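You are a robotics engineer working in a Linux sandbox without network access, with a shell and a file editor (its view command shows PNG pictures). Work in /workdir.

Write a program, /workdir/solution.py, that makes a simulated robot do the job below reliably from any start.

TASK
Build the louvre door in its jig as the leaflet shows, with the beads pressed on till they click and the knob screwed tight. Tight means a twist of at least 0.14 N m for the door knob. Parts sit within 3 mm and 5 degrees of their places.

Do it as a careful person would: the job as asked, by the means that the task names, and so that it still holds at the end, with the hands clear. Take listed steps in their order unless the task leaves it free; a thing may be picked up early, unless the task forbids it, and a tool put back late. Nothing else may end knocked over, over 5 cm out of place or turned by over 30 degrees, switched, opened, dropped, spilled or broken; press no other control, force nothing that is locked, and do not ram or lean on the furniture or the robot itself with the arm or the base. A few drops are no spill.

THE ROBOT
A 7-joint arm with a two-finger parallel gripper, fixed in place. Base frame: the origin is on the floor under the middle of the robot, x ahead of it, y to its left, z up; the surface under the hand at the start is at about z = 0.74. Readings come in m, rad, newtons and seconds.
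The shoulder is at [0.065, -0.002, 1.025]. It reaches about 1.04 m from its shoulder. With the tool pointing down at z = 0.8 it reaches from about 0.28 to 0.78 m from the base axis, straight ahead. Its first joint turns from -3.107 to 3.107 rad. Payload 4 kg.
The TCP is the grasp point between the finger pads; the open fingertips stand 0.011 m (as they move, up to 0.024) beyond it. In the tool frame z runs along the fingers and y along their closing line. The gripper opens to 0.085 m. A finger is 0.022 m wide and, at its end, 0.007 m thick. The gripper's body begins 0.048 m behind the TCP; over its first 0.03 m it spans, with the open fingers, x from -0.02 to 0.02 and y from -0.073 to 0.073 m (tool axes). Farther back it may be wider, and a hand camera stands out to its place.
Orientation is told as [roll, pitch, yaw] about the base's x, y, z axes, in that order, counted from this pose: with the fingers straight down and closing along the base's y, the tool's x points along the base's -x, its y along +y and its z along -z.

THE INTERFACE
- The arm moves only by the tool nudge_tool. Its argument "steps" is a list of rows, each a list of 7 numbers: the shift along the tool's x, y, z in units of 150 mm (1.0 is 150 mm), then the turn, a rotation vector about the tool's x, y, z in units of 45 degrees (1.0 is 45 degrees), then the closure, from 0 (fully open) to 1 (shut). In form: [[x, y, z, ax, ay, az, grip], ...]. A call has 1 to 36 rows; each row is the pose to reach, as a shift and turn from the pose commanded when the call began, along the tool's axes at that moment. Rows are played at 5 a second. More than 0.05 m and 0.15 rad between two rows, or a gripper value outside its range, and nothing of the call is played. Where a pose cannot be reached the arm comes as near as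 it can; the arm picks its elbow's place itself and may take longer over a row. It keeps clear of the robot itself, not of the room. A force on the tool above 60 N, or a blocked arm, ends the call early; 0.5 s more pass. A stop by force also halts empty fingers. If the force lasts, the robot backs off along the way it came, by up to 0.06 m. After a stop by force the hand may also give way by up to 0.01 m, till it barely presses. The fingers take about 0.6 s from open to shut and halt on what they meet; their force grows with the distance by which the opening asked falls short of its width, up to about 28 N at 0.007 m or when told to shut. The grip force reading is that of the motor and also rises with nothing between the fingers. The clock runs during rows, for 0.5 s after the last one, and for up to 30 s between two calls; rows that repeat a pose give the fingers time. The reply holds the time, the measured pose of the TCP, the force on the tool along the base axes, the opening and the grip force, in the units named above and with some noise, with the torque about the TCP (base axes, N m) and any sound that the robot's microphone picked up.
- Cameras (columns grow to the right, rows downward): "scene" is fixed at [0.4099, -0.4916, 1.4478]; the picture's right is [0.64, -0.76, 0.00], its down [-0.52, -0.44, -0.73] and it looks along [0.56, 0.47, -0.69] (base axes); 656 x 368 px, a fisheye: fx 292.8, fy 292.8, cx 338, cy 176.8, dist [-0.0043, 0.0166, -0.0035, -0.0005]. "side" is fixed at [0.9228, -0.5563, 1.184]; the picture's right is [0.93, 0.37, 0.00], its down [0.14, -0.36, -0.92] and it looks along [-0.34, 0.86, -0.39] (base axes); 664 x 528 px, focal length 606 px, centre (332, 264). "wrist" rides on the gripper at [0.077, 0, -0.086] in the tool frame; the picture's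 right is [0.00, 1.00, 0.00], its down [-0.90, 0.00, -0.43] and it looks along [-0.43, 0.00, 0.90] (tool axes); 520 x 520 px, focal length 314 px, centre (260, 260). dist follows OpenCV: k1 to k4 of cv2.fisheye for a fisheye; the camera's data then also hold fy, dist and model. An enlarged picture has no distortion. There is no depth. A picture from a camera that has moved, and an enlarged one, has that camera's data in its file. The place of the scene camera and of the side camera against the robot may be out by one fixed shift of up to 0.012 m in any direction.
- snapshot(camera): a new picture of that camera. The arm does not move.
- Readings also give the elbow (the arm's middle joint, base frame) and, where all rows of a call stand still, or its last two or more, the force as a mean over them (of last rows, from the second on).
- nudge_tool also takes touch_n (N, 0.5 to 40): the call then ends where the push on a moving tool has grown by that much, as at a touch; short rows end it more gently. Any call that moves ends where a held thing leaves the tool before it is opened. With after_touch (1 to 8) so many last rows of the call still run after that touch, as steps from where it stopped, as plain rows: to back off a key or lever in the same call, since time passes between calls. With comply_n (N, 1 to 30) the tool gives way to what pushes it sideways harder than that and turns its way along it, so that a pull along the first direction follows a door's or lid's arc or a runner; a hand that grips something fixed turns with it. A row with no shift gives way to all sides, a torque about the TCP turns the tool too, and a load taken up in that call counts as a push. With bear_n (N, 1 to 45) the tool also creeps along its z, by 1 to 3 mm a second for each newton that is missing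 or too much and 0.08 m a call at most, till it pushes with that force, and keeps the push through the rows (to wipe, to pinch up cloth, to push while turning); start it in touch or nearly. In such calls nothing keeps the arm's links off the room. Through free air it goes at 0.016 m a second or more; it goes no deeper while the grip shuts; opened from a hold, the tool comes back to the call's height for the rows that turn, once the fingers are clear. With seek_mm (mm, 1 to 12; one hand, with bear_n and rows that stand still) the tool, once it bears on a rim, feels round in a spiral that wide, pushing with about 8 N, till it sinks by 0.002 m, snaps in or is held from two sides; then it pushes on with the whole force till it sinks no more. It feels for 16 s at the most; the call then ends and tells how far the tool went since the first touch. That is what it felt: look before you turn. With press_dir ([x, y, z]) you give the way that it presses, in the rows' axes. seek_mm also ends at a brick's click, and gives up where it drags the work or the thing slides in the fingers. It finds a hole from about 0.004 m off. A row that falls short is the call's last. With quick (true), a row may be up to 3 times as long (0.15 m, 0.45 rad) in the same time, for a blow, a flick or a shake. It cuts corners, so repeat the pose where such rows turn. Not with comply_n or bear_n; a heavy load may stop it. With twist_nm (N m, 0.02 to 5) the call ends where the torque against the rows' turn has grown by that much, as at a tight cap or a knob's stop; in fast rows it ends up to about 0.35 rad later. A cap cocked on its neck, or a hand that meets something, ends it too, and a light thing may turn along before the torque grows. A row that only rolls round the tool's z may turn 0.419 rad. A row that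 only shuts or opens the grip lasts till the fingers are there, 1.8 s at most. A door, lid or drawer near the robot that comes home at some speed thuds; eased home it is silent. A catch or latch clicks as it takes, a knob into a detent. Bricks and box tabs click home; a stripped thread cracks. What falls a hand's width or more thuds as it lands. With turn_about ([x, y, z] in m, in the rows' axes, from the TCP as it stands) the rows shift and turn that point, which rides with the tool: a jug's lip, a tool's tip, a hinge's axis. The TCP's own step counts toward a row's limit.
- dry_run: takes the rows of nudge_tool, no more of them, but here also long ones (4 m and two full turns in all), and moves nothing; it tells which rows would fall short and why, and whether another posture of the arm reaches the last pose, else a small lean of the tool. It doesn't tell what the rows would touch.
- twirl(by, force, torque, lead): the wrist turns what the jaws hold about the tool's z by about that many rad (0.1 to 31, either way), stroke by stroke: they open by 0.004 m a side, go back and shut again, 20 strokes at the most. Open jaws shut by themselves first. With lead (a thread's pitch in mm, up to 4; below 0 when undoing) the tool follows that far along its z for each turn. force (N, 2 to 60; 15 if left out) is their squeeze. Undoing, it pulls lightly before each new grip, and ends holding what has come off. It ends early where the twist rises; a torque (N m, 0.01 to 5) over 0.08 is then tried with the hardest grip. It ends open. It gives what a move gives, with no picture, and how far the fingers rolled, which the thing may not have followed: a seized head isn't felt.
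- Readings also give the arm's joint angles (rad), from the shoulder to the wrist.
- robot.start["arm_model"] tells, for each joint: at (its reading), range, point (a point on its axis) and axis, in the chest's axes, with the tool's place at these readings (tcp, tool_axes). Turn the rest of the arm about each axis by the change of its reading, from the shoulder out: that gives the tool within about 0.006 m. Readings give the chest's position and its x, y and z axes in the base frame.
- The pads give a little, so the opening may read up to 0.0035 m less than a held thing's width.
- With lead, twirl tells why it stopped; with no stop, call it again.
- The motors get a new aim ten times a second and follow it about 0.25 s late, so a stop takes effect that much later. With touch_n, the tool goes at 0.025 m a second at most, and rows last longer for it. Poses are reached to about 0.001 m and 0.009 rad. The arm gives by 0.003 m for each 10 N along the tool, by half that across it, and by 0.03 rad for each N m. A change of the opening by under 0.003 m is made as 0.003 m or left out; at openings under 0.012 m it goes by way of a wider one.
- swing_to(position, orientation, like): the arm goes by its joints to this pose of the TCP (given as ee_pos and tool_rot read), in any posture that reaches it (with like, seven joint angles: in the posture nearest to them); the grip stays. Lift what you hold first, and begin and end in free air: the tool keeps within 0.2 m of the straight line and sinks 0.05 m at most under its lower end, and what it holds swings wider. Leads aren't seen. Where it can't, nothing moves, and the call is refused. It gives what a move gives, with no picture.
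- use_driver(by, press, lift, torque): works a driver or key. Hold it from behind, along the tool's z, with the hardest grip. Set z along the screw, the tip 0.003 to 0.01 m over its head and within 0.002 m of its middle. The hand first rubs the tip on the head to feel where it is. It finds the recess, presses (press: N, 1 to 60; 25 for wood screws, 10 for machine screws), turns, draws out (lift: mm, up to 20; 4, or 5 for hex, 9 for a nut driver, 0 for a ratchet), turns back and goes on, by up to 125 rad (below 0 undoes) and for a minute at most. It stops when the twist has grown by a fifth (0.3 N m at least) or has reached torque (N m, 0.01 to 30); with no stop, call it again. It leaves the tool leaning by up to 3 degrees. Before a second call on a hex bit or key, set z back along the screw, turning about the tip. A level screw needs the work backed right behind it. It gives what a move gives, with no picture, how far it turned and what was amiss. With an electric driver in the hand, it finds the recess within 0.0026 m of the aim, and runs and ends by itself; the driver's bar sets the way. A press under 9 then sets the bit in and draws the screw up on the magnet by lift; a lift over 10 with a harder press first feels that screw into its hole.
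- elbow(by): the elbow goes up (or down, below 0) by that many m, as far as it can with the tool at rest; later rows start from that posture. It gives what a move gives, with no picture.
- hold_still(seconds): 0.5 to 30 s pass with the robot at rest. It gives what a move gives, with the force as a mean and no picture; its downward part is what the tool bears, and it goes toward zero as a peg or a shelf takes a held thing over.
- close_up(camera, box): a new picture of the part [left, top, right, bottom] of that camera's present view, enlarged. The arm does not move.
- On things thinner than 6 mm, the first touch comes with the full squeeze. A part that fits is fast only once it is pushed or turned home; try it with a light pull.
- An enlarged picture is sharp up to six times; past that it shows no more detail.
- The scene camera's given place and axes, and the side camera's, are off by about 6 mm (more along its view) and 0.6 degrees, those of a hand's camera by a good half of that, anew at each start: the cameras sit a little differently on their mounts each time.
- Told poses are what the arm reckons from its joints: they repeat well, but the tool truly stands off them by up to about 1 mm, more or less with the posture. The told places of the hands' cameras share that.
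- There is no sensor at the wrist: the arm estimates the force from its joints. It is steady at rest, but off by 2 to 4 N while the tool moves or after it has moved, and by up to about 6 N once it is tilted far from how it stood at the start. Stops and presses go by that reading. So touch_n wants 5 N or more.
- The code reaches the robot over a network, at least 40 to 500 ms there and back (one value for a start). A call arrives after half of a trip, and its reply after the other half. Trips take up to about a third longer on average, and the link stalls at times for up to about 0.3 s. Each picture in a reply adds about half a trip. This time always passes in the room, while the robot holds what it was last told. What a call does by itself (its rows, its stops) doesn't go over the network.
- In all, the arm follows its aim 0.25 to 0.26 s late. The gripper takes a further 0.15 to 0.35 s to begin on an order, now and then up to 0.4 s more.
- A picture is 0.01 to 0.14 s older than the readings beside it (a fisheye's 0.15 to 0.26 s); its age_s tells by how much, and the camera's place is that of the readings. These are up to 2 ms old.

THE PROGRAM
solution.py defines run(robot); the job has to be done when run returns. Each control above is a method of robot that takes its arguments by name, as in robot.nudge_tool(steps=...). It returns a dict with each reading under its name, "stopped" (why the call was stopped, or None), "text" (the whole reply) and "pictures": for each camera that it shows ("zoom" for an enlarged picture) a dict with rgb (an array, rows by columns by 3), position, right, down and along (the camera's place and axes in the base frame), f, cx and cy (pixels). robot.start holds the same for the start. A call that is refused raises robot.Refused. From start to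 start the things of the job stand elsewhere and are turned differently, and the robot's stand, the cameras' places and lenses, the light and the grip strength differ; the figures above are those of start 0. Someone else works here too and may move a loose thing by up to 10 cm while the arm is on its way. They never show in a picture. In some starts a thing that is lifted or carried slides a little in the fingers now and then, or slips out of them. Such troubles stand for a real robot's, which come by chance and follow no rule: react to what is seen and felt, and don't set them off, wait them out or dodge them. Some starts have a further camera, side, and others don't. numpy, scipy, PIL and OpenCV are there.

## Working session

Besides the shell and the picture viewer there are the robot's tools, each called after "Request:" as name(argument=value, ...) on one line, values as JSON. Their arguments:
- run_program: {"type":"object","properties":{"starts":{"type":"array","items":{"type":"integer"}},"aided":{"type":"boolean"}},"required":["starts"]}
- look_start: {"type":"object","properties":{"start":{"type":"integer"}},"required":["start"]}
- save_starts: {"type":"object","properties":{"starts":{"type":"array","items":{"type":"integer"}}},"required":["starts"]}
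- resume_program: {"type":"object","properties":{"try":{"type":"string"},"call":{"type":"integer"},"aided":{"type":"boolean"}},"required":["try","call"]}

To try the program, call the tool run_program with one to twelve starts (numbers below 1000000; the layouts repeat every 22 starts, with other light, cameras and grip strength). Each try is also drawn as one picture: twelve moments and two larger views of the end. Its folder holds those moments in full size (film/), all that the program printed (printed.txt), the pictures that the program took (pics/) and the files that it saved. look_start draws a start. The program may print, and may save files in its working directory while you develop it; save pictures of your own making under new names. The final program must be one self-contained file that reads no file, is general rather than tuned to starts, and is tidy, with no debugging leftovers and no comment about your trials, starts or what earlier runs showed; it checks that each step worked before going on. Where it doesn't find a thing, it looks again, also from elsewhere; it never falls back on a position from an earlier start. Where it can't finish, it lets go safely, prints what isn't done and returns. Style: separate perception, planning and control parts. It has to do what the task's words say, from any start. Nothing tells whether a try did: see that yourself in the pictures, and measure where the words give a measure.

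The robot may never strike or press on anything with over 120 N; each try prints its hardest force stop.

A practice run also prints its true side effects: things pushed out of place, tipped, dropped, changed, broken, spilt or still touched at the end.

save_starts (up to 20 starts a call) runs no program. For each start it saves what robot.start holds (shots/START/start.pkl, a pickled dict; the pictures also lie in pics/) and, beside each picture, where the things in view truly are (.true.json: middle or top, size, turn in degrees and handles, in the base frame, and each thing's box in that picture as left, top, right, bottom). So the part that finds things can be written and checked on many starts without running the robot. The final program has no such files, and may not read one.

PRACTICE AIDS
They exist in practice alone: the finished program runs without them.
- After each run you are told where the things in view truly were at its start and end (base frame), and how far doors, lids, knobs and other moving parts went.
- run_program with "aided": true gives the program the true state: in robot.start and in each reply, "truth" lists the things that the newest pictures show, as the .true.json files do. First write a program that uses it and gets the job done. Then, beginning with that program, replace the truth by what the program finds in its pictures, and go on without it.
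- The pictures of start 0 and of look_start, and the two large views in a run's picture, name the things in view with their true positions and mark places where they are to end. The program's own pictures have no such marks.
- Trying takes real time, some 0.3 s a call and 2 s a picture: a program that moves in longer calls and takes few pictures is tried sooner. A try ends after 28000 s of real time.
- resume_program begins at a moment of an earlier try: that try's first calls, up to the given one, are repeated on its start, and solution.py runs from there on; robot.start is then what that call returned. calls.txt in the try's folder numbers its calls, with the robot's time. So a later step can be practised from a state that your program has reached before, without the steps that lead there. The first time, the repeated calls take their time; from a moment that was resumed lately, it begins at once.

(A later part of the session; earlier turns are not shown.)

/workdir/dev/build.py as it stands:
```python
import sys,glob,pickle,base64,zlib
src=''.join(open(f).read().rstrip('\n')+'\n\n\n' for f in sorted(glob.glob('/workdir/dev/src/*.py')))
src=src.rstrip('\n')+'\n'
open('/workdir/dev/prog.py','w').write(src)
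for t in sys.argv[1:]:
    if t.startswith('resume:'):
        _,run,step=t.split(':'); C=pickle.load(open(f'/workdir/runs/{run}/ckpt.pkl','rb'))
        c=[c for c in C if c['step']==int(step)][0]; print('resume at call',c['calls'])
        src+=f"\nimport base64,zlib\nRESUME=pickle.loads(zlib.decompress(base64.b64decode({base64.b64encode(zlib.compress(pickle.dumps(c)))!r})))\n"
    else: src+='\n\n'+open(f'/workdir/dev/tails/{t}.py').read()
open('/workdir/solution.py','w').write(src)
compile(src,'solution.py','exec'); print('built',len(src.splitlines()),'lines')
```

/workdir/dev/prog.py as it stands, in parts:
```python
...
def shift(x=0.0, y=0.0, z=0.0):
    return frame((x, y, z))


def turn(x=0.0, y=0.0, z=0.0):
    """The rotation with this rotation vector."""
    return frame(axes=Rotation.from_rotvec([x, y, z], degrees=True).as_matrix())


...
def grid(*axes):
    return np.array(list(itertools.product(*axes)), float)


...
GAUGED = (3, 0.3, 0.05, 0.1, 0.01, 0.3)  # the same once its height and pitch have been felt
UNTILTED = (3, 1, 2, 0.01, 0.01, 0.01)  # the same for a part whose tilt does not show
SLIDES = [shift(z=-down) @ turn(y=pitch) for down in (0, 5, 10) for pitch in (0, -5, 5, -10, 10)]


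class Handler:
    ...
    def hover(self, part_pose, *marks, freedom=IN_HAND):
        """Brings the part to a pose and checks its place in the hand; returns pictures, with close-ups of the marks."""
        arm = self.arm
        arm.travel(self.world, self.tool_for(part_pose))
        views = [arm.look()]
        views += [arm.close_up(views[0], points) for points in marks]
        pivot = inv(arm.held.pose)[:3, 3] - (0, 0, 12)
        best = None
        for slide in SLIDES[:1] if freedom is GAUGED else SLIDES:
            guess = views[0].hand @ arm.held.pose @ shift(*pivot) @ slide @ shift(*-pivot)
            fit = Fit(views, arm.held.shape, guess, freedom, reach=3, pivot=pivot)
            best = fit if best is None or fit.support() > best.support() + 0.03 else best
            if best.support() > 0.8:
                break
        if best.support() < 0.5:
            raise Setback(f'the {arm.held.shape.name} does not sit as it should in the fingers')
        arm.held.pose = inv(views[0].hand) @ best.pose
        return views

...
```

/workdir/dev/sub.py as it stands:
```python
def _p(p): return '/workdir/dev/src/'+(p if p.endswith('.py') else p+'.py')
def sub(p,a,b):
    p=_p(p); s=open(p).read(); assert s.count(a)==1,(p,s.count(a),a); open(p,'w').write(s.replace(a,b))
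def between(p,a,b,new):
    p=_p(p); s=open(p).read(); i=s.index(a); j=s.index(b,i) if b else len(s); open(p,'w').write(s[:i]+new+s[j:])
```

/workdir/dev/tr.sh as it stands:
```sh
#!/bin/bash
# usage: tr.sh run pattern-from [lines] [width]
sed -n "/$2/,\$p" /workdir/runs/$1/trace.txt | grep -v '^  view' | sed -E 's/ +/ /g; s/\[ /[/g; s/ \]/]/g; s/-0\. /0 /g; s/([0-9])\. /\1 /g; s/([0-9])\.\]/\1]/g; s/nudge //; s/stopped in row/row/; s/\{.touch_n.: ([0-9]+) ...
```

Request:
resume_program(try="023_start14", call=432, aided=true)

```text
start 14: the program ran to its end; ended at 1135 s after 39 calls; force stops 0; side effects: none; picture: runs/026_start14/film.png
truly, at the start (base frame, m): knob stile middle [0.481, 0.206, 0.761], turned -1.0 degrees; plain stile middle [0.483, 0.275, 0.755], turned -2.0 degrees; door rail middle [0.786, -0.309, 0.755], turned -10.0 degrees; door rail middle [0.77, 0.446, 0.755], turned -79.0 degrees; walnut peg middle [0.587, 0.378, 0.767], turned 180.0 degrees; walnut peg middle [0.587, 0.342, 0.767], turned 180.0 degrees; walnut peg middle [0.623, 0.378, 0.767], turned 180.0 degrees; walnut peg middle [0.623, 0.342, 0.767], turned 180.0 degrees; louvre slat middle [0.39, -0.291, 0.77], turned -90.0 degrees; louvre slat middle [0.39, -0.317, 0.77], turned -90.0 degrees; louvre slat middle [0.39, -0.343, 0.77], turned -90.0 degrees; louvre slat middle [0.39, -0.369, 0.77], turned -90.0 degrees; louvre slat middle [0.39, -0.395, 0.77], turned -90.0 degrees; louvre slat middle [0.39, -0.421, 0.77], turned -90.0 degrees; louvre slat middle [0.39, -0.447, 0.77], turned -90.0 degrees; louvre slat middle [0.39, -0.473, 0.77], turned -90.0 degrees
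truly, at the end (base frame, m): knob stile middle [0.397, -0.05, 0.773], turned -90.0 degrees; plain stile middle [0.573, -0.05, 0.767], turned -90.0 degrees; door rail middle [0.485, 0.097, 0.767], turned 90.0 degrees; door rail middle [0.485, -0.197, 0.767], turned -90.0 degrees; walnut peg middle [0.397, -0.197, 0.773], turned 90.0 degrees; walnut peg middle [0.397, 0.097, 0.773], turned 137.0 degrees; walnut peg middle [0.573, -0.197, 0.773], turned 135.0 degrees; walnut peg middle [0.573, 0.097, 0.773], turned 135.0 degrees; louvre slat middle [0.486, 0.056, 0.768], turned -90.0 degrees; louvre slat middle [0.486, 0.03, 0.768], turned -90.0 degrees; louvre slat middle [0.486, 0.004, 0.768], turned -90.0 degrees; louvre slat middle [0.486, -0.022, 0.768], turned -90.0 degrees; louvre slat middle [0.485, -0.048, 0.768], turned -90.0 degrees; louvre slat middle [0.485, -0.074, 0.768], turned -90.0 degrees; louvre slat middle [0.485, -0.1, 0.768], turned -90.0 degrees; louvre slat middle [0.485, -0.126, 0.768], turned -90.0 degrees
The door is built.
```

```bash
cd /workdir; dev/tr.sh 026_start14 'take knob' 60 900 | sed -E 's/TW clock: ([0-9.]+).*rel=/TW \1 /' | cut -c1-220
```

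```text
 take knob at [189 216 -11 0 0 101] (0, 10, 20, 315, 0, 0, 0) w=31.8
 #436 n=4 F=[0.3 1.2 -0.4] gap=51.7 | err=[-0.2 -0.1 -0.3 0 0 0.3]
 #437 n=7 F=[-0.3 -0.1 0.9] gap=51.7 | err=[-0.3 0 0.3 0 -0.1 -0.3]
 fit5 knob v[2, 3] d=[-0.16 0.59 -0.13 -0.01 -0.02 -0] sup=0.96/0.00 n=187
 #440 n=12 T9 F=[0 0.1 0.4] gap=51.7 | err=[0.1 0.2 0.1 0.1 0 0.2]
 #441 n=4 F=[0 0.2 0.5] gap=31.6 | err=[0.2 0.1 -0.2 0.1 0 0.2]
 #442 n=5 F=[-0.6 0.7 -0.9] gap=31.6 | err=[0.2 0 -0.1 0.1 0.1 0.2] part=[188.9 216.2 18.7]
 #443 n=14 F=[-0.6 -0.2 0.7] gap=31.6 | err=[0.2 0.2 0.4 -0.1 0 0.3] part=[-0.7 -100.9 64.6]
 fit6 knob v[4, 5] d=[-0.96 0.25 -0.37 0 0 0] sup=0.77/0.00 n=120
 fit7 knob v[4, 5] d=[-0.25 -0.93 1.34 0 0 -0] sup=0.80/0.00 n=122
 #446 n=23 T7 F=[-2.3 0.1 2.4] gap=31.6 row 15: TOUCH' | err=[-0.8 1.2 -19.3 0.1 0.3 0] part=[-1.1 -100.5 44.3]
 #447 n=13 {'bear_n': 12, 'press_dir': [0.06159543316665939, -0.061780627617303734, 0.9961873100297072]} F=[-3.9 0.2 11] gap=31.6 | err=[0.5 0 0 -0.1 0.3 0.1] part=[-1 -100.4 44.3]
 #448 n=13 {'bear_n': 12, 'press_dir': [0.055970735255755466, -0.06285964089795416, 0.996451675868484], 'seek_mm': 4} F=[-3.3 -0.8 10.1] gap=31.6 row 13: it sank and bears again, or is held from two sides; the commanded 
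== 20 tightening the knob
 #449 n=4 F=[-0.2 -0.4 2.7] gap=48.4 | err=[0 0 0 0 0 0]
 #450 n=5 T10 F=[1.2 -0.2 1.7] gap=48.4 | err=[0.5 0 0 -0.1 0 0.1]
 #451 twirl n=0 {'by': 31, 'force': 25, 'torque': 0.2, 'lead': 1.0} F=[-1.8 1 1.4] gap=47.2 fingers rolled: 16.755 / strokes: 6
 TW 984.6 [-0.21 -100.53 66.09 47.09 -173.41 -1.36]
 #452 n=4 F=[-1.8 1.1 1.4] gap=47.2 | err=[-0.1 -0.1 0 0 0 0]
 #453 n=6 F=[-1 -1.2 0.3] gap=47.2 | err=[0.3 -1.2 0.6 0 0 0]
 #454 n=3 F=[-0.9 -1.2 0] gap=47.2 | err=[-0.2 0.7 -0.1 0 0 0]
 #455 n=4 F=[-1 -1.3 0.1] gap=47.2 | err=[-0.1 0.5 -0.2 0 0 0]
 #456 n=10 T10 F=[-0.4 0.8 3.1] gap=47.2 | err=[-0.2 -0.3 0 0.4 0.1 -0]
 #457 twirl n=0 {'by': 31, 'force': 25, 'torque': 0.2, 'lead': 1.0} F=[-1.6 -0.6 1.7] gap=47.2 fingers rolled: 12.566 / strokes: 5
 TW 1054.9 [-0.21 -100.23 66.69 46.77 -173.26 0.04]
 #458 n=4 F=[-1.4 -0.5 1.9] gap=47.2 | err=[0 0 0 0 0 0]
 #459 n=6 F=[1.4 -1.2 2] gap=47.2 | err=[0.1 -0.6 0.4 0 -0.1 -0]
 #460 n=4 F=[1.5 -1.4 1.8] gap=47.2 | err=[0.1 -0.5 0.3 0 -0.1 -0]
 #461 n=10 T10 F=[0.2 1.3 1.1] gap=47.2 | err=[0 0.4 0.2 0.1 0 -0]
 #462 twirl n=0 {'by': 31, 'force': 25, 'torque': 0.2, 'lead': 1.0} F=[0.8 -1 0.8] gap=47.2 the twist at the wrist rose to the torque asked for fingers rolled: 7.871 / strokes: 5
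 TW 1116.9 [-0.51 -100.63 65.49 175.29 -39.41 0.24]
 #463 n=4 F=[0.9 -1 0.8] gap=47.2 | err=[0 0 0 0 0 0]
 #464 n=6 F=[0.3 0.2 1.3] gap=47.2 | err=[1 0 -0.3 0.1 0 -0]
 #465 n=4 F=[0.5 0.2 1.2] gap=0.0 | err=[0.8 0.1 -0.1 0.1 0 -0]
 #466 n=2 F=[0.1 -0.2 1.1] gap=0.0 | err=[-0.2 0.2 0.3 0.1 -0.1 0.1]
 #467 n=14 {'touch_n': 7.0} F=[-0.5 -0.5 1.5] gap=0.0 row 11: TOUCH' | err=[-0.4 -0.2 -11.6 0.1 -0.1 0.1]
 #468 n=5 F=[0.3 -1 1.9] gap=0.0 | err=[0.2 -0.1 -0.1 0.2 -0.1 0.1]
 press height -0.44
== 21 clearing off
 #469 n=4 F=[0.2 -0.9 1.9] gap=42.4 | err=[0.2 -0.1 0.1 0.1 -0.1 0]
 #470 n=21 F=[-0.4 -1.5 -0.4] gap=42.4 | err=[0.4 0.1 0.4 -0.2 0.1 0.2]
!! The door is built.
```

```bash
cd /workdir; python3 - <<'EOF'
import sys; sys.path.insert(0,'dev')
from sub import *
sub('52_handler',"SLIDES = [shift(z=-down) @ turn(y=pitch) for down in (0, 5, 10) for pitch in (0, -5, 5, -10, 10)]\n","")
sub('52_handler','''        for slide in SLIDES[:1] if freedom is GAUGED else SLIDES:
            guess = views[0].hand @ arm.held.pose @ shift(*pivot) @ slide @ shift(*-pivot)
''','''        for down, pitch in grid((0, 5, 10) if freedom[2] > 1 else [0], (0, -5, 5, -10, 10) if freedom[4] > 1 else [0]):
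            guess = views[0].hand @ arm.held.pose @ shift(*pivot - (0, 0, down)) @ turn(y=pitch) @ shift(*-pivot)
''')
EOF
python3 dev/build.py log trace t1
```

```text
built 1729 lines
```

Request:
run_program(starts=[5,6,12,17,18,20,4,7,9,16,19,21], aided=true)

```text
start 5: the program ran to its end; ended at 1141 s after 489 calls; force stops 0; side effects: none; picture: runs/027_start5/film.png
truly, at the start (base frame, m): knob stile middle [0.474, 0.05, 0.761], turned 3.0 degrees; plain stile middle [0.468, 0.122, 0.755], turned 0.0 degrees; door rail middle [0.714, -0.536, 0.755], turned 122.0 degrees; door rail middle [0.381, 0.279, 0.755], turned 16.0 degrees; walnut peg middle [0.587, 0.228, 0.767], turned 180.0 degrees; walnut peg middle [0.587, 0.192, 0.767], turned 180.0 degrees; walnut peg middle [0.623, 0.228, 0.767], turned 180.0 degrees; walnut peg middle [0.623, 0.192, 0.767], turned 180.0 degrees; louvre slat middle [0.39, -0.441, 0.77], turned -90.0 degrees; louvre slat middle [0.39, -0.467, 0.77], turned -90.0 degrees; louvre slat middle [0.39, -0.493, 0.77], turned -90.0 degrees; louvre slat middle [0.39, -0.519, 0.77], turned -90.0 degrees; louvre slat middle [0.39, -0.545, 0.77], turned -90.0 degrees; louvre slat middle [0.39, -0.571, 0.77], turned -90.0 degrees; louvre slat middle [0.39, -0.597, 0.77], turned -90.0 degrees; louvre slat middle [0.39, -0.623, 0.77], turned -90.0 degrees
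truly, at the end (base frame, m): knob stile middle [0.397, -0.2, 0.773], turned -90.0 degrees; plain stile middle [0.573, -0.2, 0.767], turned -90.0 degrees; door rail middle [0.485, -0.347, 0.767], turned 90.0 degrees; door rail middle [0.485, -0.053, 0.767], turned -90.0 degrees; walnut peg middle [0.573, -0.053, 0.773], turned 135.0 degrees; walnut peg middle [0.397, -0.053, 0.773], turned 180.0 degrees; walnut peg middle [0.573, -0.347, 0.773], turned 105.0 degrees; walnut peg middle [0.397, -0.347, 0.773], turned 135.0 degrees; louvre slat middle [0.486, -0.093, 0.768], turned -90.0 degrees; louvre slat middle [0.486, -0.119, 0.768], turned -90.0 degrees; louvre slat middle [0.485, -0.145, 0.768], turned -90.0 degrees; louvre slat middle [0.484, -0.171, 0.768], turned -90.0 degrees; louvre slat middle [0.485, -0.197, 0.768], turned -90.0 degrees; louvre slat middle [0.485, -0.223, 0.768], turned -90.0 degrees; louvre slat middle [0.484, -0.249, 0.768], turned -90.0 degrees; louvre slat middle [0.485, -0.275, 0.768], turned -90.0 degrees
right rail: the rail has slipped out of the fingers
The door is built.

start 6: the program ran to its end; ended at 1163 s after 550 calls; force stops 0; side effects: none; picture: runs/027_start6/film.png
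truly, at the start (base frame, m): knob stile middle [0.3, 0.449, 0.761], turned 47.0 degrees; plain stile middle [0.252, 0.5, 0.755], turned 45.0 degrees; door rail middle [0.925, 0.099, 0.755], turned -151.0 degrees; door rail middle [0.113, 0.542, 0.755], turned 156.0 degrees; walnut peg middle [0.254, 0.647, 0.767], turned -135.0 degrees; walnut peg middle [0.279, 0.622, 0.767], turned -135.0 degrees; walnut peg middle [0.279, 0.673, 0.767], turned -135.0 degrees; walnut peg middle [0.305, 0.647, 0.767], turned -135.0 degrees; louvre slat middle [0.588, 0.035, 0.77], turned -45.0 degrees; louvre slat middle [0.606, 0.016, 0.77], turned -45.0 degrees; louvre slat middle [0.624, -0.002, 0.77], turned -45.0 degrees; louvre slat middle [0.643, -0.02, 0.77], turned -45.0 degrees; louvre slat middle [0.661, -0.039, 0.77], turned -45.0 degrees; louvre slat middle [0.68, -0.057, 0.77], turned -45.0 degrees; louvre slat middle [0.698, -0.076, 0.77], turned -45.0 degrees; louvre slat middle [0.716, -0.094, 0.77], turned -45.0 degrees
truly, at the end (base frame, m): knob stile middle [0.422, 0.211, 0.773], turned -45.0 degrees; plain stile middle [0.547, 0.335, 0.767], turned -45.0 degrees; door rail middle [0.589, 0.168, 0.767], turned -45.0 degrees; door rail middle [0.38, 0.377, 0.767], turned 135.0 degrees; walnut peg middle [0.443, 0.438, 0.773], turned -180.0 degrees; walnut peg middle [0.318, 0.314, 0.773], turned 180.0 degrees; walnut peg middle [0.651, 0.231, 0.773], turned 134.0 degrees; walnut peg middle [0.526, 0.106, 0.773], turned 134.0 degrees; louvre slat middle [0.409, 0.348, 0.768], turned -45.0 degrees; louvre slat middle [0.428, 0.33, 0.768], turned -45.0 degrees; louvre slat middle [0.446, 0.311, 0.768], turned -45.0 degrees; louvre slat middle [0.464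, 0.293, 0.768], turned -45.0 degrees; louvre slat middle [0.483, 0.274, 0.768], turned -45.0 degrees; louvre slat middle [0.501, 0.256, 0.768], turned -45.0 degrees; louvre slat middle [0.52, 0.238, 0.768], turned -45.0 degrees; louvre slat middle [0.538, 0.22, 0.768], turned -45.0 degrees
near bead: the bead does not lie as it should
near bead: the bead is not to be seen
near bead: no bead is to be found
near bead: no bead is to be found
near bead: no bead is to be found
near bead: no bead is to be found
near bead: no bead is to be found
Not done: near bead, knob, tightening the knob

start 12: the program ran to its end; ended at 364 s after 166 calls; force stops 0; side effects: none; picture: runs/027_start12/film.png
truly, at the start (base frame, m): knob stile middle [0.393, 0.525, 0.761], turned 46.0 degrees; plain stile middle [0.309, 0.534, 0.755], turned 46.0 degrees; door rail middle [1.016, 0.275, 0.755], turned 73.0 degrees; door rail middle [0.158, 0.61, 0.755], turned 54.0 degrees; walnut peg middle [0.289, 0.682, 0.767], turned -135.0 degrees; walnut peg middle [0.315, 0.657, 0.767], turned -135.0 degrees; walnut peg middle [0.315, 0.708, 0.767], turned -135.0 degrees; walnut peg middle [0.34, 0.682, 0.767], turned -135.0 degrees; louvre slat middle [0.623, 0.07, 0.77], turned -45.0 degrees; louvre slat middle [0.641, 0.052, 0.77], turned -45.0 degrees; louvre slat middle [0.66, 0.033, 0.77], turned -45.0 degrees; louvre slat middle [0.678, 0.015, 0.77], turned -45.0 degrees; louvre slat middle [0.697, -0.003, 0.77], turned -45.0 degrees; louvre slat middle [0.715, -0.022, 0.77], turned -45.0 degrees; louvre slat middle [0.733, -0.04, 0.77], turned -45.0 degrees; louvre slat middle [0.752, -0.059, 0.77], turned -45.0 degrees
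truly, at the end (base frame, m): knob stile middle [0.457, 0.245, 0.773], turned -45.0 degrees; plain stile middle [0.582, 0.37, 0.767], turned -45.0 degrees; door rail middle [0.624, 0.204, 0.767], turned 135.0 degrees; door rail middle [0.415, 0.411, 0.767], turned -45.0 degrees; walnut peg middle [0.477, 0.474, 0.773], turned 180.0 degrees; walnut peg middle [0.353, 0.35, 0.773], turned -180.0 degrees; walnut peg middle [0.315, 0.708, 0.767], turned -135.0 degrees; walnut peg middle [0.473, 0.515, 0.756], turned 47.0 degrees; louvre slat middle [0.623, 0.07, 0.77], turned -45.0 degrees; louvre slat middle [0.641, 0.052, 0.77], turned -45.0 degrees; louvre slat middle [0.66, 0.033, 0.77], turned -45.0 degrees; louvre slat middle [0.678, 0.015, 0.77], turned -45.0 degrees; louvre slat middle [0.697, -0.003, 0.77], turned -45.0 degrees; louvre slat middle [0.715, -0.022, 0.77], turned -45.0 degrees; louvre slat middle [0.733, -0.04, 0.77], turned -45.0 degrees; louvre slat middle [0.752, -0.059, 0.77], turned -45.0 degrees
peg 3: the peg has slipped out of the fingers
END RuntimeError('stray')

start 17: the program ran to its end; ended at 1249 s after 466 calls; force stops 0; side effects: none; picture: runs/027_start17/film.png
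truly, at the start (base frame, m): knob stile middle [0.346, 0.496, 0.761], turned 42.0 degrees; plain stile middle [0.329, 0.596, 0.755], turned 46.0 degrees; door rail middle [0.915, 0.229, 0.755], turned 32.0 degrees; door rail middle [0.128, 0.608, 0.755], turned -104.0 degrees; walnut peg middle [0.289, 0.682, 0.767], turned -135.0 degrees; walnut peg middle [0.315, 0.657, 0.767], turned -135.0 degrees; walnut peg middle [0.315, 0.708, 0.767], turned -135.0 degrees; walnut peg middle [0.34, 0.682, 0.767], turned -135.0 degrees; louvre slat middle [0.623, 0.07, 0.77], turned -45.0 degrees; louvre slat middle [0.641, 0.052, 0.77], turned -45.0 degrees; louvre slat middle [0.66, 0.033, 0.77], turned -45.0 degrees; louvre slat middle [0.678, 0.015, 0.77], turned -45.0 degrees; louvre slat middle [0.697, -0.004, 0.77], turned -45.0 degrees; louvre slat middle [0.715, -0.022, 0.77], turned -45.0 degrees; louvre slat middle [0.733, -0.04, 0.77], turned -45.0 degrees; louvre slat middle [0.752, -0.059, 0.77], turned -45.0 degrees
truly, at the end (base frame, m): knob stile middle [0.457, 0.245, 0.773], turned -45.0 degrees; plain stile middle [0.582, 0.37, 0.767], turned -45.0 degrees; door rail middle [0.624, 0.204, 0.767], turned 135.0 degrees; door rail middle [0.415, 0.411, 0.767], turned 135.0 degrees; walnut peg middle [0.478, 0.474, 0.773], turned 180.0 degrees; walnut peg middle [0.354, 0.349, 0.773], turned -180.0 degrees; walnut peg middle [0.686, 0.266, 0.773], turned 180.0 degrees; walnut peg middle [0.561, 0.142, 0.773], turned 148.0 degrees; louvre slat middle [0.444, 0.383, 0.768], turned -45.0 degrees; louvre slat middle [0.463, 0.365, 0.768], turned -45.0 degrees; louvre slat middle [0.481, 0.346, 0.768], turned -45.0 degrees; louvre slat middle [0.499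, 0.328, 0.768], turned -45.0 degrees; louvre slat middle [0.518, 0.31, 0.768], turned -45.0 degrees; louvre slat middle [0.536, 0.291, 0.768], turned -45.0 degrees; louvre slat middle [0.555, 0.273, 0.768], turned -45.0 degrees; louvre slat middle [0.573, 0.254, 0.768], turned -45.0 degrees
The door is built.

start 18: the program ran to its end; ended at 608 s after 263 calls; force stops 0; side effects: none; picture: runs/027_start18/film.png
truly, at the start (base frame, m): knob stile middle [0.332, 0.48, 0.761], turned 44.0 degrees; plain stile middle [0.281, 0.523, 0.755], turned 45.0 degrees; door rail middle [0.967, 0.168, 0.755], turned 39.0 degrees; door rail middle [0.192, 0.568, 0.755], turned -64.0 degrees; walnut peg middle [0.289, 0.682, 0.767], turned -135.0 degrees; walnut peg middle [0.315, 0.657, 0.767], turned -135.0 degrees; walnut peg middle [0.315, 0.708, 0.767], turned -135.0 degrees; walnut peg middle [0.34, 0.682, 0.767], turned -135.0 degrees; louvre slat middle [0.623, 0.07, 0.77], turned -45.0 degrees; louvre slat middle [0.641, 0.052, 0.77], turned -45.0 degrees; louvre slat middle [0.66, 0.033, 0.77], turned -45.0 degrees; louvre slat middle [0.678, 0.015, 0.77], turned -45.0 degrees; louvre slat middle [0.697, -0.004, 0.77], turned -45.0 degrees; louvre slat middle [0.715, -0.022, 0.77], turned -45.0 degrees; louvre slat middle [0.733, -0.04, 0.77], turned -45.0 degrees; louvre slat middle [0.752, -0.059, 0.77], turned -45.0 degrees
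truly, at the end (base frame, m): knob stile middle [0.458, 0.245, 0.773], turned -45.0 degrees; plain stile middle [0.583, 0.37, 0.767], turned -45.0 degrees; door rail middle [0.967, 0.168, 0.755], turned 39.0 degrees; door rail middle [0.417, 0.412, 0.767], turned -45.0 degrees; walnut peg middle [0.289, 0.682, 0.767], turned -135.0 degrees; walnut peg middle [0.315, 0.657, 0.767], turned -135.0 degrees; walnut peg middle [0.315, 0.708, 0.767], turned -135.0 degrees; walnut peg middle [0.34, 0.682, 0.767], turned -135.0 degrees; louvre slat middle [0.623, 0.07, 0.77], turned -45.0 degrees; louvre slat middle [0.641, 0.052, 0.77], turned -45.0 degrees; louvre slat middle [0.66, 0.033, 0.77], turned -45.0 degrees; louvre slat middle [0.678, 0.015, 0.77], turned -45.0 degrees; louvre slat middle [0.697, -0.004, 0.77], turned -45.0 degrees; louvre slat middle [0.715, -0.022, 0.77], turned -45.0 degrees; louvre slat middle [0.733, -0.04, 0.77], turned -45.0 degrees; louvre slat middle [0.752, -0.059, 0.77], turned -45.0 degrees
right rail: no rail is to be found
right rail: no rail is to be found
right rail: no rail is to be found
right rail: no rail is to be found
right rail: no rail is to be found
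right rail: the rail is not to be seen
right rail: no rail is to be found
Not done: right rail, peg 1, peg 2, peg 3, peg 4, slat 1, slat 2, slat 3, slat 4, slat 5, slat 6, slat 7, slat 8, slat 9, far bead, near bead, knob, tightening the knob

start 20: the program ran to its end; ended at 633 s after 281 calls; force stops 0; side effects: none; picture: runs/027_start20/film.png
truly, at the start (base frame, m): knob stile middle [0.491, 0.047, 0.761], turned 3.0 degrees; plain stile middle [0.478, 0.127, 0.755], turned 0.0 degrees; door rail middle [0.708, -0.521, 0.755], turned -49.0 degrees; door rail middle [0.504, 0.3, 0.755], turned 99.0 degrees; walnut peg middle [0.587, 0.228, 0.767], turned 180.0 degrees; walnut peg middle [0.587, 0.192, 0.767], turned 180.0 degrees; walnut peg middle [0.623, 0.228, 0.767], turned 180.0 degrees; walnut peg middle [0.623, 0.192, 0.767], turned 180.0 degrees; louvre slat middle [0.39, -0.441, 0.77], turned -90.0 degrees; louvre slat middle [0.39, -0.467, 0.77], turned -90.0 degrees; louvre slat middle [0.39, -0.493, 0.77], turned -90.0 degrees; louvre slat middle [0.39, -0.519, 0.77], turned -90.0 degrees; louvre slat middle [0.39, -0.545, 0.77], turned -90.0 degrees; louvre slat middle [0.39, -0.571, 0.77], turned -90.0 degrees; louvre slat middle [0.39, -0.597, 0.77], turned -90.0 degrees; louvre slat middle [0.39, -0.623, 0.77], turned -90.0 degrees
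truly, at the end (base frame, m): knob stile middle [0.397, -0.2, 0.773], turned -90.0 degrees; plain stile middle [0.573, -0.2, 0.767], turned -90.0 degrees; door rail middle [0.486, -0.347, 0.767], turned -90.0 degrees; door rail middle [0.485, -0.053, 0.767], turned 90.0 degrees; walnut peg middle [0.573, -0.053, 0.773], turned 135.0 degrees; walnut peg middle [0.397, -0.053, 0.773], turned 180.0 degrees; walnut peg middle [0.573, -0.347, 0.773], turned 135.0 degrees; walnut peg middle [0.397, -0.347, 0.773], turned 135.0 degrees; louvre slat middle [0.485, -0.093, 0.768], turned -90.0 degrees; louvre slat middle [0.485, -0.119, 0.768], turned -90.0 degrees; louvre slat middle [0.485, -0.145, 0.768], turned -90.0 degrees; louvre slat middle [0.485, -0.171, 0.768], turned -90.0 degrees; louvre slat middle [0.39, -0.545, 0.77], turned -90.0 degrees; louvre slat middle [0.39, -0.571, 0.77], turned -90.0 degrees; louvre slat middle [0.39, -0.597, 0.77], turned -90.0 degrees; louvre slat middle [0.39, -0.623, 0.77], turned -90.0 degrees
slat 4: the slat does not lie as it should
END RuntimeError('stray')

start 4: the program ran to its end; ended at 1179 s after 441 calls; force stops 0; side effects: none; picture: runs/027_start4/film.png
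truly, at the start (base frame, m): knob stile middle [0.749, 0.147, 0.761], turned -1.0 degrees; plain stile middle [0.653, 0.227, 0.755], turned -178.0 degrees; door rail middle [0.689, -0.459, 0.755], turned 38.0 degrees; door rail middle [0.403, 0.354, 0.755], turned -127.0 degrees; walnut peg middle [0.587, 0.328, 0.767], turned 180.0 degrees; walnut peg middle [0.587, 0.292, 0.767], turned 180.0 degrees; walnut peg middle [0.623, 0.328, 0.767], turned 180.0 degrees; walnut peg middle [0.623, 0.292, 0.767], turned 180.0 degrees; louvre slat middle [0.39, -0.341, 0.77], turned -90.0 degrees; louvre slat middle [0.39, -0.367, 0.77], turned -90.0 degrees; louvre slat middle [0.39, -0.393, 0.77], turned -90.0 degrees; louvre slat middle [0.39, -0.419, 0.77], turned -90.0 degrees; louvre slat middle [0.39, -0.445, 0.77], turned -90.0 degrees; louvre slat middle [0.39, -0.471, 0.77], turned -90.0 degrees; louvre slat middle [0.39, -0.497, 0.77], turned -90.0 degrees; louvre slat middle [0.39, -0.523, 0.77], turned -90.0 degrees
truly, at the end (base frame, m): knob stile middle [0.397, -0.1, 0.773], turned -90.0 degrees; plain stile middle [0.573, -0.1, 0.767], turned -90.0 degrees; door rail middle [0.484, -0.247, 0.767], turned 90.0 degrees; door rail middle [0.485, 0.047, 0.767], turned -90.0 degrees; walnut peg middle [0.397, -0.247, 0.773], turned 93.0 degrees; walnut peg middle [0.397, 0.047, 0.773], turned 135.0 degrees; walnut peg middle [0.573, -0.247, 0.773], turned 88.0 degrees; walnut peg middle [0.573, 0.047, 0.773], turned 135.0 degrees; louvre slat middle [0.485, 0.007, 0.768], turned -90.0 degrees; louvre slat middle [0.485, -0.019, 0.768], turned -90.0 degrees; louvre slat middle [0.486, -0.045, 0.768], turned -90.0 degrees; louvre slat middle [0.485,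 -0.071, 0.768], turned -90.0 degrees; louvre slat middle [0.485, -0.097, 0.768], turned -90.0 degrees; louvre slat middle [0.485, -0.123, 0.768], turned -90.0 degrees; louvre slat middle [0.485, -0.149, 0.768], turned -90.0 degrees; louvre slat middle [0.484, -0.175, 0.768], turned -90.0 degrees
The door is built.

start 7: the program ran to its end; ended at 1297 s after 505 calls; force stops 0; side effects: none; picture: runs/027_start7/film.png
truly, at the start (base frame, m): knob stile middle [0.37, 0.437, 0.761], turned -139.0 degrees; plain stile middle [0.288, 0.465, 0.755], turned 45.0 degrees; door rail middle [0.944, 0.129, 0.755], turned 56.0 degrees; door rail middle [0.16, 0.57, 0.755], turned -124.0 degrees; walnut peg middle [0.289, 0.612, 0.767], turned -135.0 degrees; walnut peg middle [0.315, 0.586, 0.767], turned -135.0 degrees; walnut peg middle [0.315, 0.637, 0.767], turned -135.0 degrees; walnut peg middle [0.34, 0.612, 0.767], turned -135.0 degrees; louvre slat middle [0.623, -0.001, 0.77], turned -45.0 degrees; louvre slat middle [0.641, -0.019, 0.77], turned -45.0 degrees; louvre slat middle [0.66, -0.037, 0.77], turned -45.0 degrees; louvre slat middle [0.678, -0.056, 0.77], turned -45.0 degrees; louvre slat middle [0.697, -0.074, 0.77], turned -45.0 degrees; louvre slat middle [0.715, -0.092, 0.77], turned -45.0 degrees; louvre slat middle [0.733, -0.111, 0.77], turned -45.0 degrees; louvre slat middle [0.752, -0.129, 0.77], turned -45.0 degrees
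truly, at the end (base frame, m): knob stile middle [0.457, 0.175, 0.773], turned -45.0 degrees; plain stile middle [0.582, 0.3, 0.767], turned -45.0 degrees; door rail middle [0.624, 0.133, 0.767], turned 135.0 degrees; door rail middle [0.415, 0.341, 0.767], turned 135.0 degrees; walnut peg middle [0.478, 0.403, 0.773], turned -180.0 degrees; walnut peg middle [0.353, 0.279, 0.773], turned -135.0 degrees; walnut peg middle [0.686, 0.195, 0.773], turned 131.0 degrees; walnut peg middle [0.562, 0.071, 0.773], turned -180.0 degrees; louvre slat middle [0.445, 0.313, 0.768], turned -45.0 degrees; louvre slat middle [0.463, 0.294, 0.768], turned -45.0 degrees; louvre slat middle [0.481, 0.276, 0.768], turned -45.0 degrees; louvre slat middle [0.5, 0.257, 0.768], turned -45.0 degrees; louvre slat middle [0.518, 0.239, 0.768], turned -45.0 degrees; louvre slat middle [0.536, 0.221, 0.768], turned -45.0 degrees; louvre slat middle [0.555, 0.202, 0.768], turned -45.0 degrees; louvre slat middle [0.573, 0.183, 0.768], turned -45.0 degrees
first stile: the knob stile is no longer where it was
The door is built.

start 9: the program ran to its end; ended at 1283 s after 474 calls; force stops 0; side effects: none; picture: runs/027_start9/film.png
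truly, at the start (base frame, m): knob stile middle [0.337, 0.471, 0.761], turned -136.0 degrees; plain stile middle [0.281, 0.521, 0.755], turned 44.0 degrees; door rail middle [0.87, 0.15, 0.755], turned 44.0 degrees; door rail middle [0.16, 0.634, 0.755], turned -119.0 degrees; walnut peg middle [0.289, 0.682, 0.767], turned -135.0 degrees; walnut peg middle [0.315, 0.657, 0.767], turned -135.0 degrees; walnut peg middle [0.315, 0.708, 0.767], turned -135.0 degrees; walnut peg middle [0.34, 0.682, 0.767], turned -135.0 degrees; louvre slat middle [0.623, 0.07, 0.77], turned -45.0 degrees; louvre slat middle [0.641, 0.052, 0.77], turned -45.0 degrees; louvre slat middle [0.66, 0.033, 0.77], turned -45.0 degrees; louvre slat middle [0.678, 0.015, 0.77], turned -45.0 degrees; louvre slat middle [0.697, -0.003, 0.77], turned -45.0 degrees; louvre slat middle [0.715, -0.022, 0.77], turned -45.0 degrees; louvre slat middle [0.733, -0.04, 0.77], turned -45.0 degrees; louvre slat middle [0.752, -0.059, 0.77], turned -45.0 degrees
truly, at the end (base frame, m): knob stile middle [0.457, 0.245, 0.773], turned -45.0 degrees; plain stile middle [0.582, 0.37, 0.767], turned -45.0 degrees; door rail middle [0.624, 0.204, 0.767], turned 135.0 degrees; door rail middle [0.415, 0.412, 0.767], turned 135.0 degrees; walnut peg middle [0.478, 0.474, 0.773], turned -180.0 degrees; walnut peg middle [0.353, 0.349, 0.773], turned 180.0 degrees; walnut peg middle [0.686, 0.266, 0.773], turned -180.0 degrees; walnut peg middle [0.562, 0.141, 0.773], turned 134.0 degrees; louvre slat middle [0.445, 0.384, 0.768], turned -45.0 degrees; louvre slat middle [0.463, 0.365, 0.768], turned -45.0 degrees; louvre slat middle [0.481, 0.347, 0.768], turned -45.0 degrees; louvre slat middle [0.5, 0.328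, 0.768], turned -45.0 degrees; louvre slat middle [0.518, 0.31, 0.768], turned -45.0 degrees; louvre slat middle [0.537, 0.291, 0.768], turned -45.0 degrees; louvre slat middle [0.555, 0.273, 0.768], turned -45.0 degrees; louvre slat middle [0.573, 0.254, 0.768], turned -45.0 degrees
The door is built.

start 16: the program ran to its end; ended at 790 s after 343 calls; force stops 0; side effects: none; picture: runs/027_start16/film.png
truly, at the start (base frame, m): knob stile middle [0.345, 0.391, 0.761], turned 45.0 degrees; plain stile middle [0.304, 0.475, 0.755], turned 46.0 degrees; door rail middle [0.989, 0.198, 0.755], turned 145.0 degrees; door rail middle [0.105, 0.522, 0.755], turned 82.0 degrees; walnut peg middle [0.289, 0.612, 0.767], turned -135.0 degrees; walnut peg middle [0.315, 0.586, 0.767], turned -135.0 degrees; walnut peg middle [0.315, 0.637, 0.767], turned -135.0 degrees; walnut peg middle [0.34, 0.612, 0.767], turned -135.0 degrees; louvre slat middle [0.623, -0.001, 0.77], turned -45.0 degrees; louvre slat middle [0.641, -0.019, 0.77], turned -45.0 degrees; louvre slat middle [0.66, -0.037, 0.77], turned -45.0 degrees; louvre slat middle [0.678, -0.056, 0.77], turned -45.0 degrees; louvre slat middle [0.697, -0.074, 0.77], turned -45.0 degrees; louvre slat middle [0.715, -0.092, 0.77], turned -45.0 degrees; louvre slat middle [0.733, -0.111, 0.77], turned -45.0 degrees; louvre slat middle [0.752, -0.129, 0.77], turned -45.0 degrees
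truly, at the end (base frame, m): knob stile middle [0.457, 0.175, 0.773], turned -45.0 degrees; plain stile middle [0.582, 0.3, 0.767], turned -45.0 degrees; door rail middle [0.624, 0.132, 0.767], turned 135.0 degrees; door rail middle [0.415, 0.341, 0.767], turned -45.0 degrees; walnut peg middle [0.478, 0.403, 0.773], turned 180.0 degrees; walnut peg middle [0.354, 0.279, 0.773], turned -135.0 degrees; walnut peg middle [0.686, 0.195, 0.773], turned 130.0 degrees; walnut peg middle [0.561, 0.071, 0.773], turned 180.0 degrees; louvre slat middle [0.444, 0.313, 0.768], turned -45.0 degrees; louvre slat middle [0.463, 0.294, 0.768], turned -45.0 degrees; louvre slat middle [0.481, 0.276, 0.768], turned -45.0 degrees; louvre slat middle [0.499, 0.257, 0.768], turned -45.0 degrees; louvre slat middle [0.518, 0.239, 0.768], turned -45.0 degrees; louvre slat middle [0.536, 0.22, 0.768], turned -45.0 degrees; louvre slat middle [0.554, 0.202, 0.768], turned -45.0 degrees; louvre slat middle [0.573, 0.184, 0.768], turned -45.0 degrees
slat 8: the slat has slipped out of the fingers
END RuntimeError('stray')

start 19: the program ran to its end; ended at 1490 s after 516 calls; force stops 0; side effects: none; picture: runs/027_start19/film.png
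truly, at the start (base frame, m): knob stile middle [0.516, 0.365, 0.761], turned 16.0 degrees; plain stile middle [0.58, 0.154, 0.755], turned 10.0 degrees; door rail middle [0.678, -0.495, 0.755], turned 154.0 degrees; door rail middle [0.43, 0.252, 0.755], turned -90.0 degrees; walnut peg middle [0.587, 0.278, 0.767], turned 180.0 degrees; walnut peg middle [0.587, 0.242, 0.767], turned 180.0 degrees; walnut peg middle [0.623, 0.278, 0.767], turned 180.0 degrees; walnut peg middle [0.623, 0.242, 0.767], turned 180.0 degrees; louvre slat middle [0.39, -0.391, 0.77], turned -90.0 degrees; louvre slat middle [0.39, -0.417, 0.77], turned -90.0 degrees; louvre slat middle [0.39, -0.443, 0.77], turned -90.0 degrees; louvre slat middle [0.39, -0.469, 0.77], turned -90.0 degrees; louvre slat middle [0.39, -0.495, 0.77], turned -90.0 degrees; louvre slat middle [0.39, -0.521, 0.77], turned -90.0 degrees; louvre slat middle [0.39, -0.547, 0.77], turned -90.0 degrees; louvre slat middle [0.39, -0.573, 0.77], turned -90.0 degrees
truly, at the end (base frame, m): knob stile middle [0.397, -0.15, 0.773], turned -90.0 degrees; plain stile middle [0.573, -0.15, 0.767], turned -90.0 degrees; door rail middle [0.485, -0.298, 0.767], turned -90.0 degrees; door rail middle [0.485, -0.003, 0.767], turned -90.0 degrees; walnut peg middle [0.397, -0.297, 0.773], turned 90.0 degrees; walnut peg middle [0.397, -0.003, 0.773], turned 135.0 degrees; walnut peg middle [0.573, -0.297, 0.773], turned 76.0 degrees; walnut peg middle [0.573, -0.003, 0.773], turned 135.0 degrees; louvre slat middle [0.486, -0.044, 0.768], turned -90.0 degrees; louvre slat middle [0.486, -0.07, 0.768], turned -90.0 degrees; louvre slat middle [0.486, -0.096, 0.768], turned -90.0 degrees; louvre slat middle [0.486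, -0.122, 0.768], turned -90.0 degrees; louvre slat middle [0.486, -0.148, 0.768], turned -90.0 degrees; louvre slat middle [0.485, -0.174, 0.768], turned -90.0 degrees; louvre slat middle [0.486, -0.2, 0.768], turned -90.0 degrees; louvre slat middle [0.485, -0.226, 0.768], turned -90.0 degrees
The door is built.

start 21: the program ran to its end; ended at 1181 s after 466 calls; force stops 0; side effects: none; picture: runs/027_start21/film.png
truly, at the start (base frame, m): knob stile middle [0.491, 0.089, 0.761], turned 0.0 degrees; plain stile middle [0.52, 0.171, 0.755], turned -4.0 degrees; door rail middle [0.641, -0.479, 0.755], turned 178.0 degrees; door rail middle [0.428, 0.322, 0.755], turned 104.0 degrees; walnut peg middle [0.587, 0.278, 0.767], turned 180.0 degrees; walnut peg middle [0.587, 0.242, 0.767], turned 180.0 degrees; walnut peg middle [0.623, 0.278, 0.767], turned 180.0 degrees; walnut peg middle [0.623, 0.242, 0.767], turned 180.0 degrees; louvre slat middle [0.39, -0.391, 0.77], turned -90.0 degrees; louvre slat middle [0.39, -0.417, 0.77], turned -90.0 degrees; louvre slat middle [0.39, -0.443, 0.77], turned -90.0 degrees; louvre slat middle [0.39, -0.469, 0.77], turned -90.0 degrees; louvre slat middle [0.39, -0.495, 0.77], turned -90.0 degrees; louvre slat middle [0.39, -0.521, 0.77], turned -90.0 degrees; louvre slat middle [0.39, -0.547, 0.77], turned -90.0 degrees; louvre slat middle [0.39, -0.573, 0.77], turned -90.0 degrees
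truly, at the end (base frame, m): knob stile middle [0.397, -0.15, 0.773], turned -90.0 degrees; plain stile middle [0.573, -0.15, 0.767], turned -90.0 degrees; door rail middle [0.485, -0.297, 0.767], turned -90.0 degrees; door rail middle [0.485, -0.003, 0.767], turned 90.0 degrees; walnut peg middle [0.397, -0.297, 0.773], turned 90.0 degrees; walnut peg middle [0.397, -0.003, 0.773], turned 137.0 degrees; walnut peg middle [0.573, -0.297, 0.773], turned 81.0 degrees; walnut peg middle [0.573, -0.003, 0.773], turned 135.0 degrees; louvre slat middle [0.485, -0.043, 0.768], turned -90.0 degrees; louvre slat middle [0.485, -0.069, 0.768], turned -90.0 degrees; louvre slat middle [0.485, -0.095, 0.768], turned -90.0 degrees; louvre slat middle [0.485, -0.121, 0.768], turned -90.0 degrees; louvre slat middle [0.485, -0.147, 0.768], turned -90.0 degrees; louvre slat middle [0.485, -0.173, 0.768], turned -90.0 degrees; louvre slat middle [0.485, -0.199, 0.768], turned -90.0 degrees; louvre slat middle [0.485, -0.225, 0.768], turned -90.0 degrees
second stile: the plain stile is no longer where it was
The door is built.
```

```bash
cd /workdir; for d in runs/027_*; do echo "$d: $(grep -c . $d/calls.txt) calls"; grep '!!' $d/trace.txt | cut -c1-200; done
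```

```text
runs/027_start12: 166 calls
!! peg 3: the peg has slipped out of the fingers
!! END RuntimeError('stray')
runs/027_start16: 343 calls
!! slat 8: the slat has slipped out of the fingers
!! END RuntimeError('stray')
runs/027_start17: 466 calls
!! The door is built.
runs/027_start18: 263 calls
!! right rail: no rail is to be found
!! right rail: no rail is to be found
!! right rail: no rail is to be found
!! right rail: no rail is to be found
!! right rail: no rail is to be found
!! right rail: the rail is not to be seen
!! right rail: no rail is to be found
!! Not done: right rail, peg 1, peg 2, peg 3, peg 4, slat 1, slat 2, slat 3, slat 4, slat 5, slat 6, slat 7, slat 8, slat 9, far bead, near bead, knob, tightening the knob
runs/027_start19: 516 calls
!! The door is built.
runs/027_start20: 281 calls
!! slat 4: the slat does not lie as it should
!! END RuntimeError('stray')
runs/027_start21: 466 calls
!! second stile: the plain stile is no longer where it was
!! The door is built.
runs/027_start4: 441 calls
!! The door is built.
runs/027_start5: 489 calls
!! right rail: the rail has slipped out of the fingers
!! The door is built.
runs/027_start6: 550 calls
!! near bead: the bead does not lie as it should
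!! near bead: the bead is not to be seen
!! near bead: no bead is to be found
!! near bead: no bead is to be found
!! near bead: no bead is to be found
!! near bead: no bead is to be found
!! near bead: no bead is to be found
!! Not done: near bead, knob, tightening the knob
runs/027_start7: 505 calls
!! first stile: the knob stile is no longer where it was
!! The door is built.
runs/027_start9: 474 calls
!! The door is built.
```

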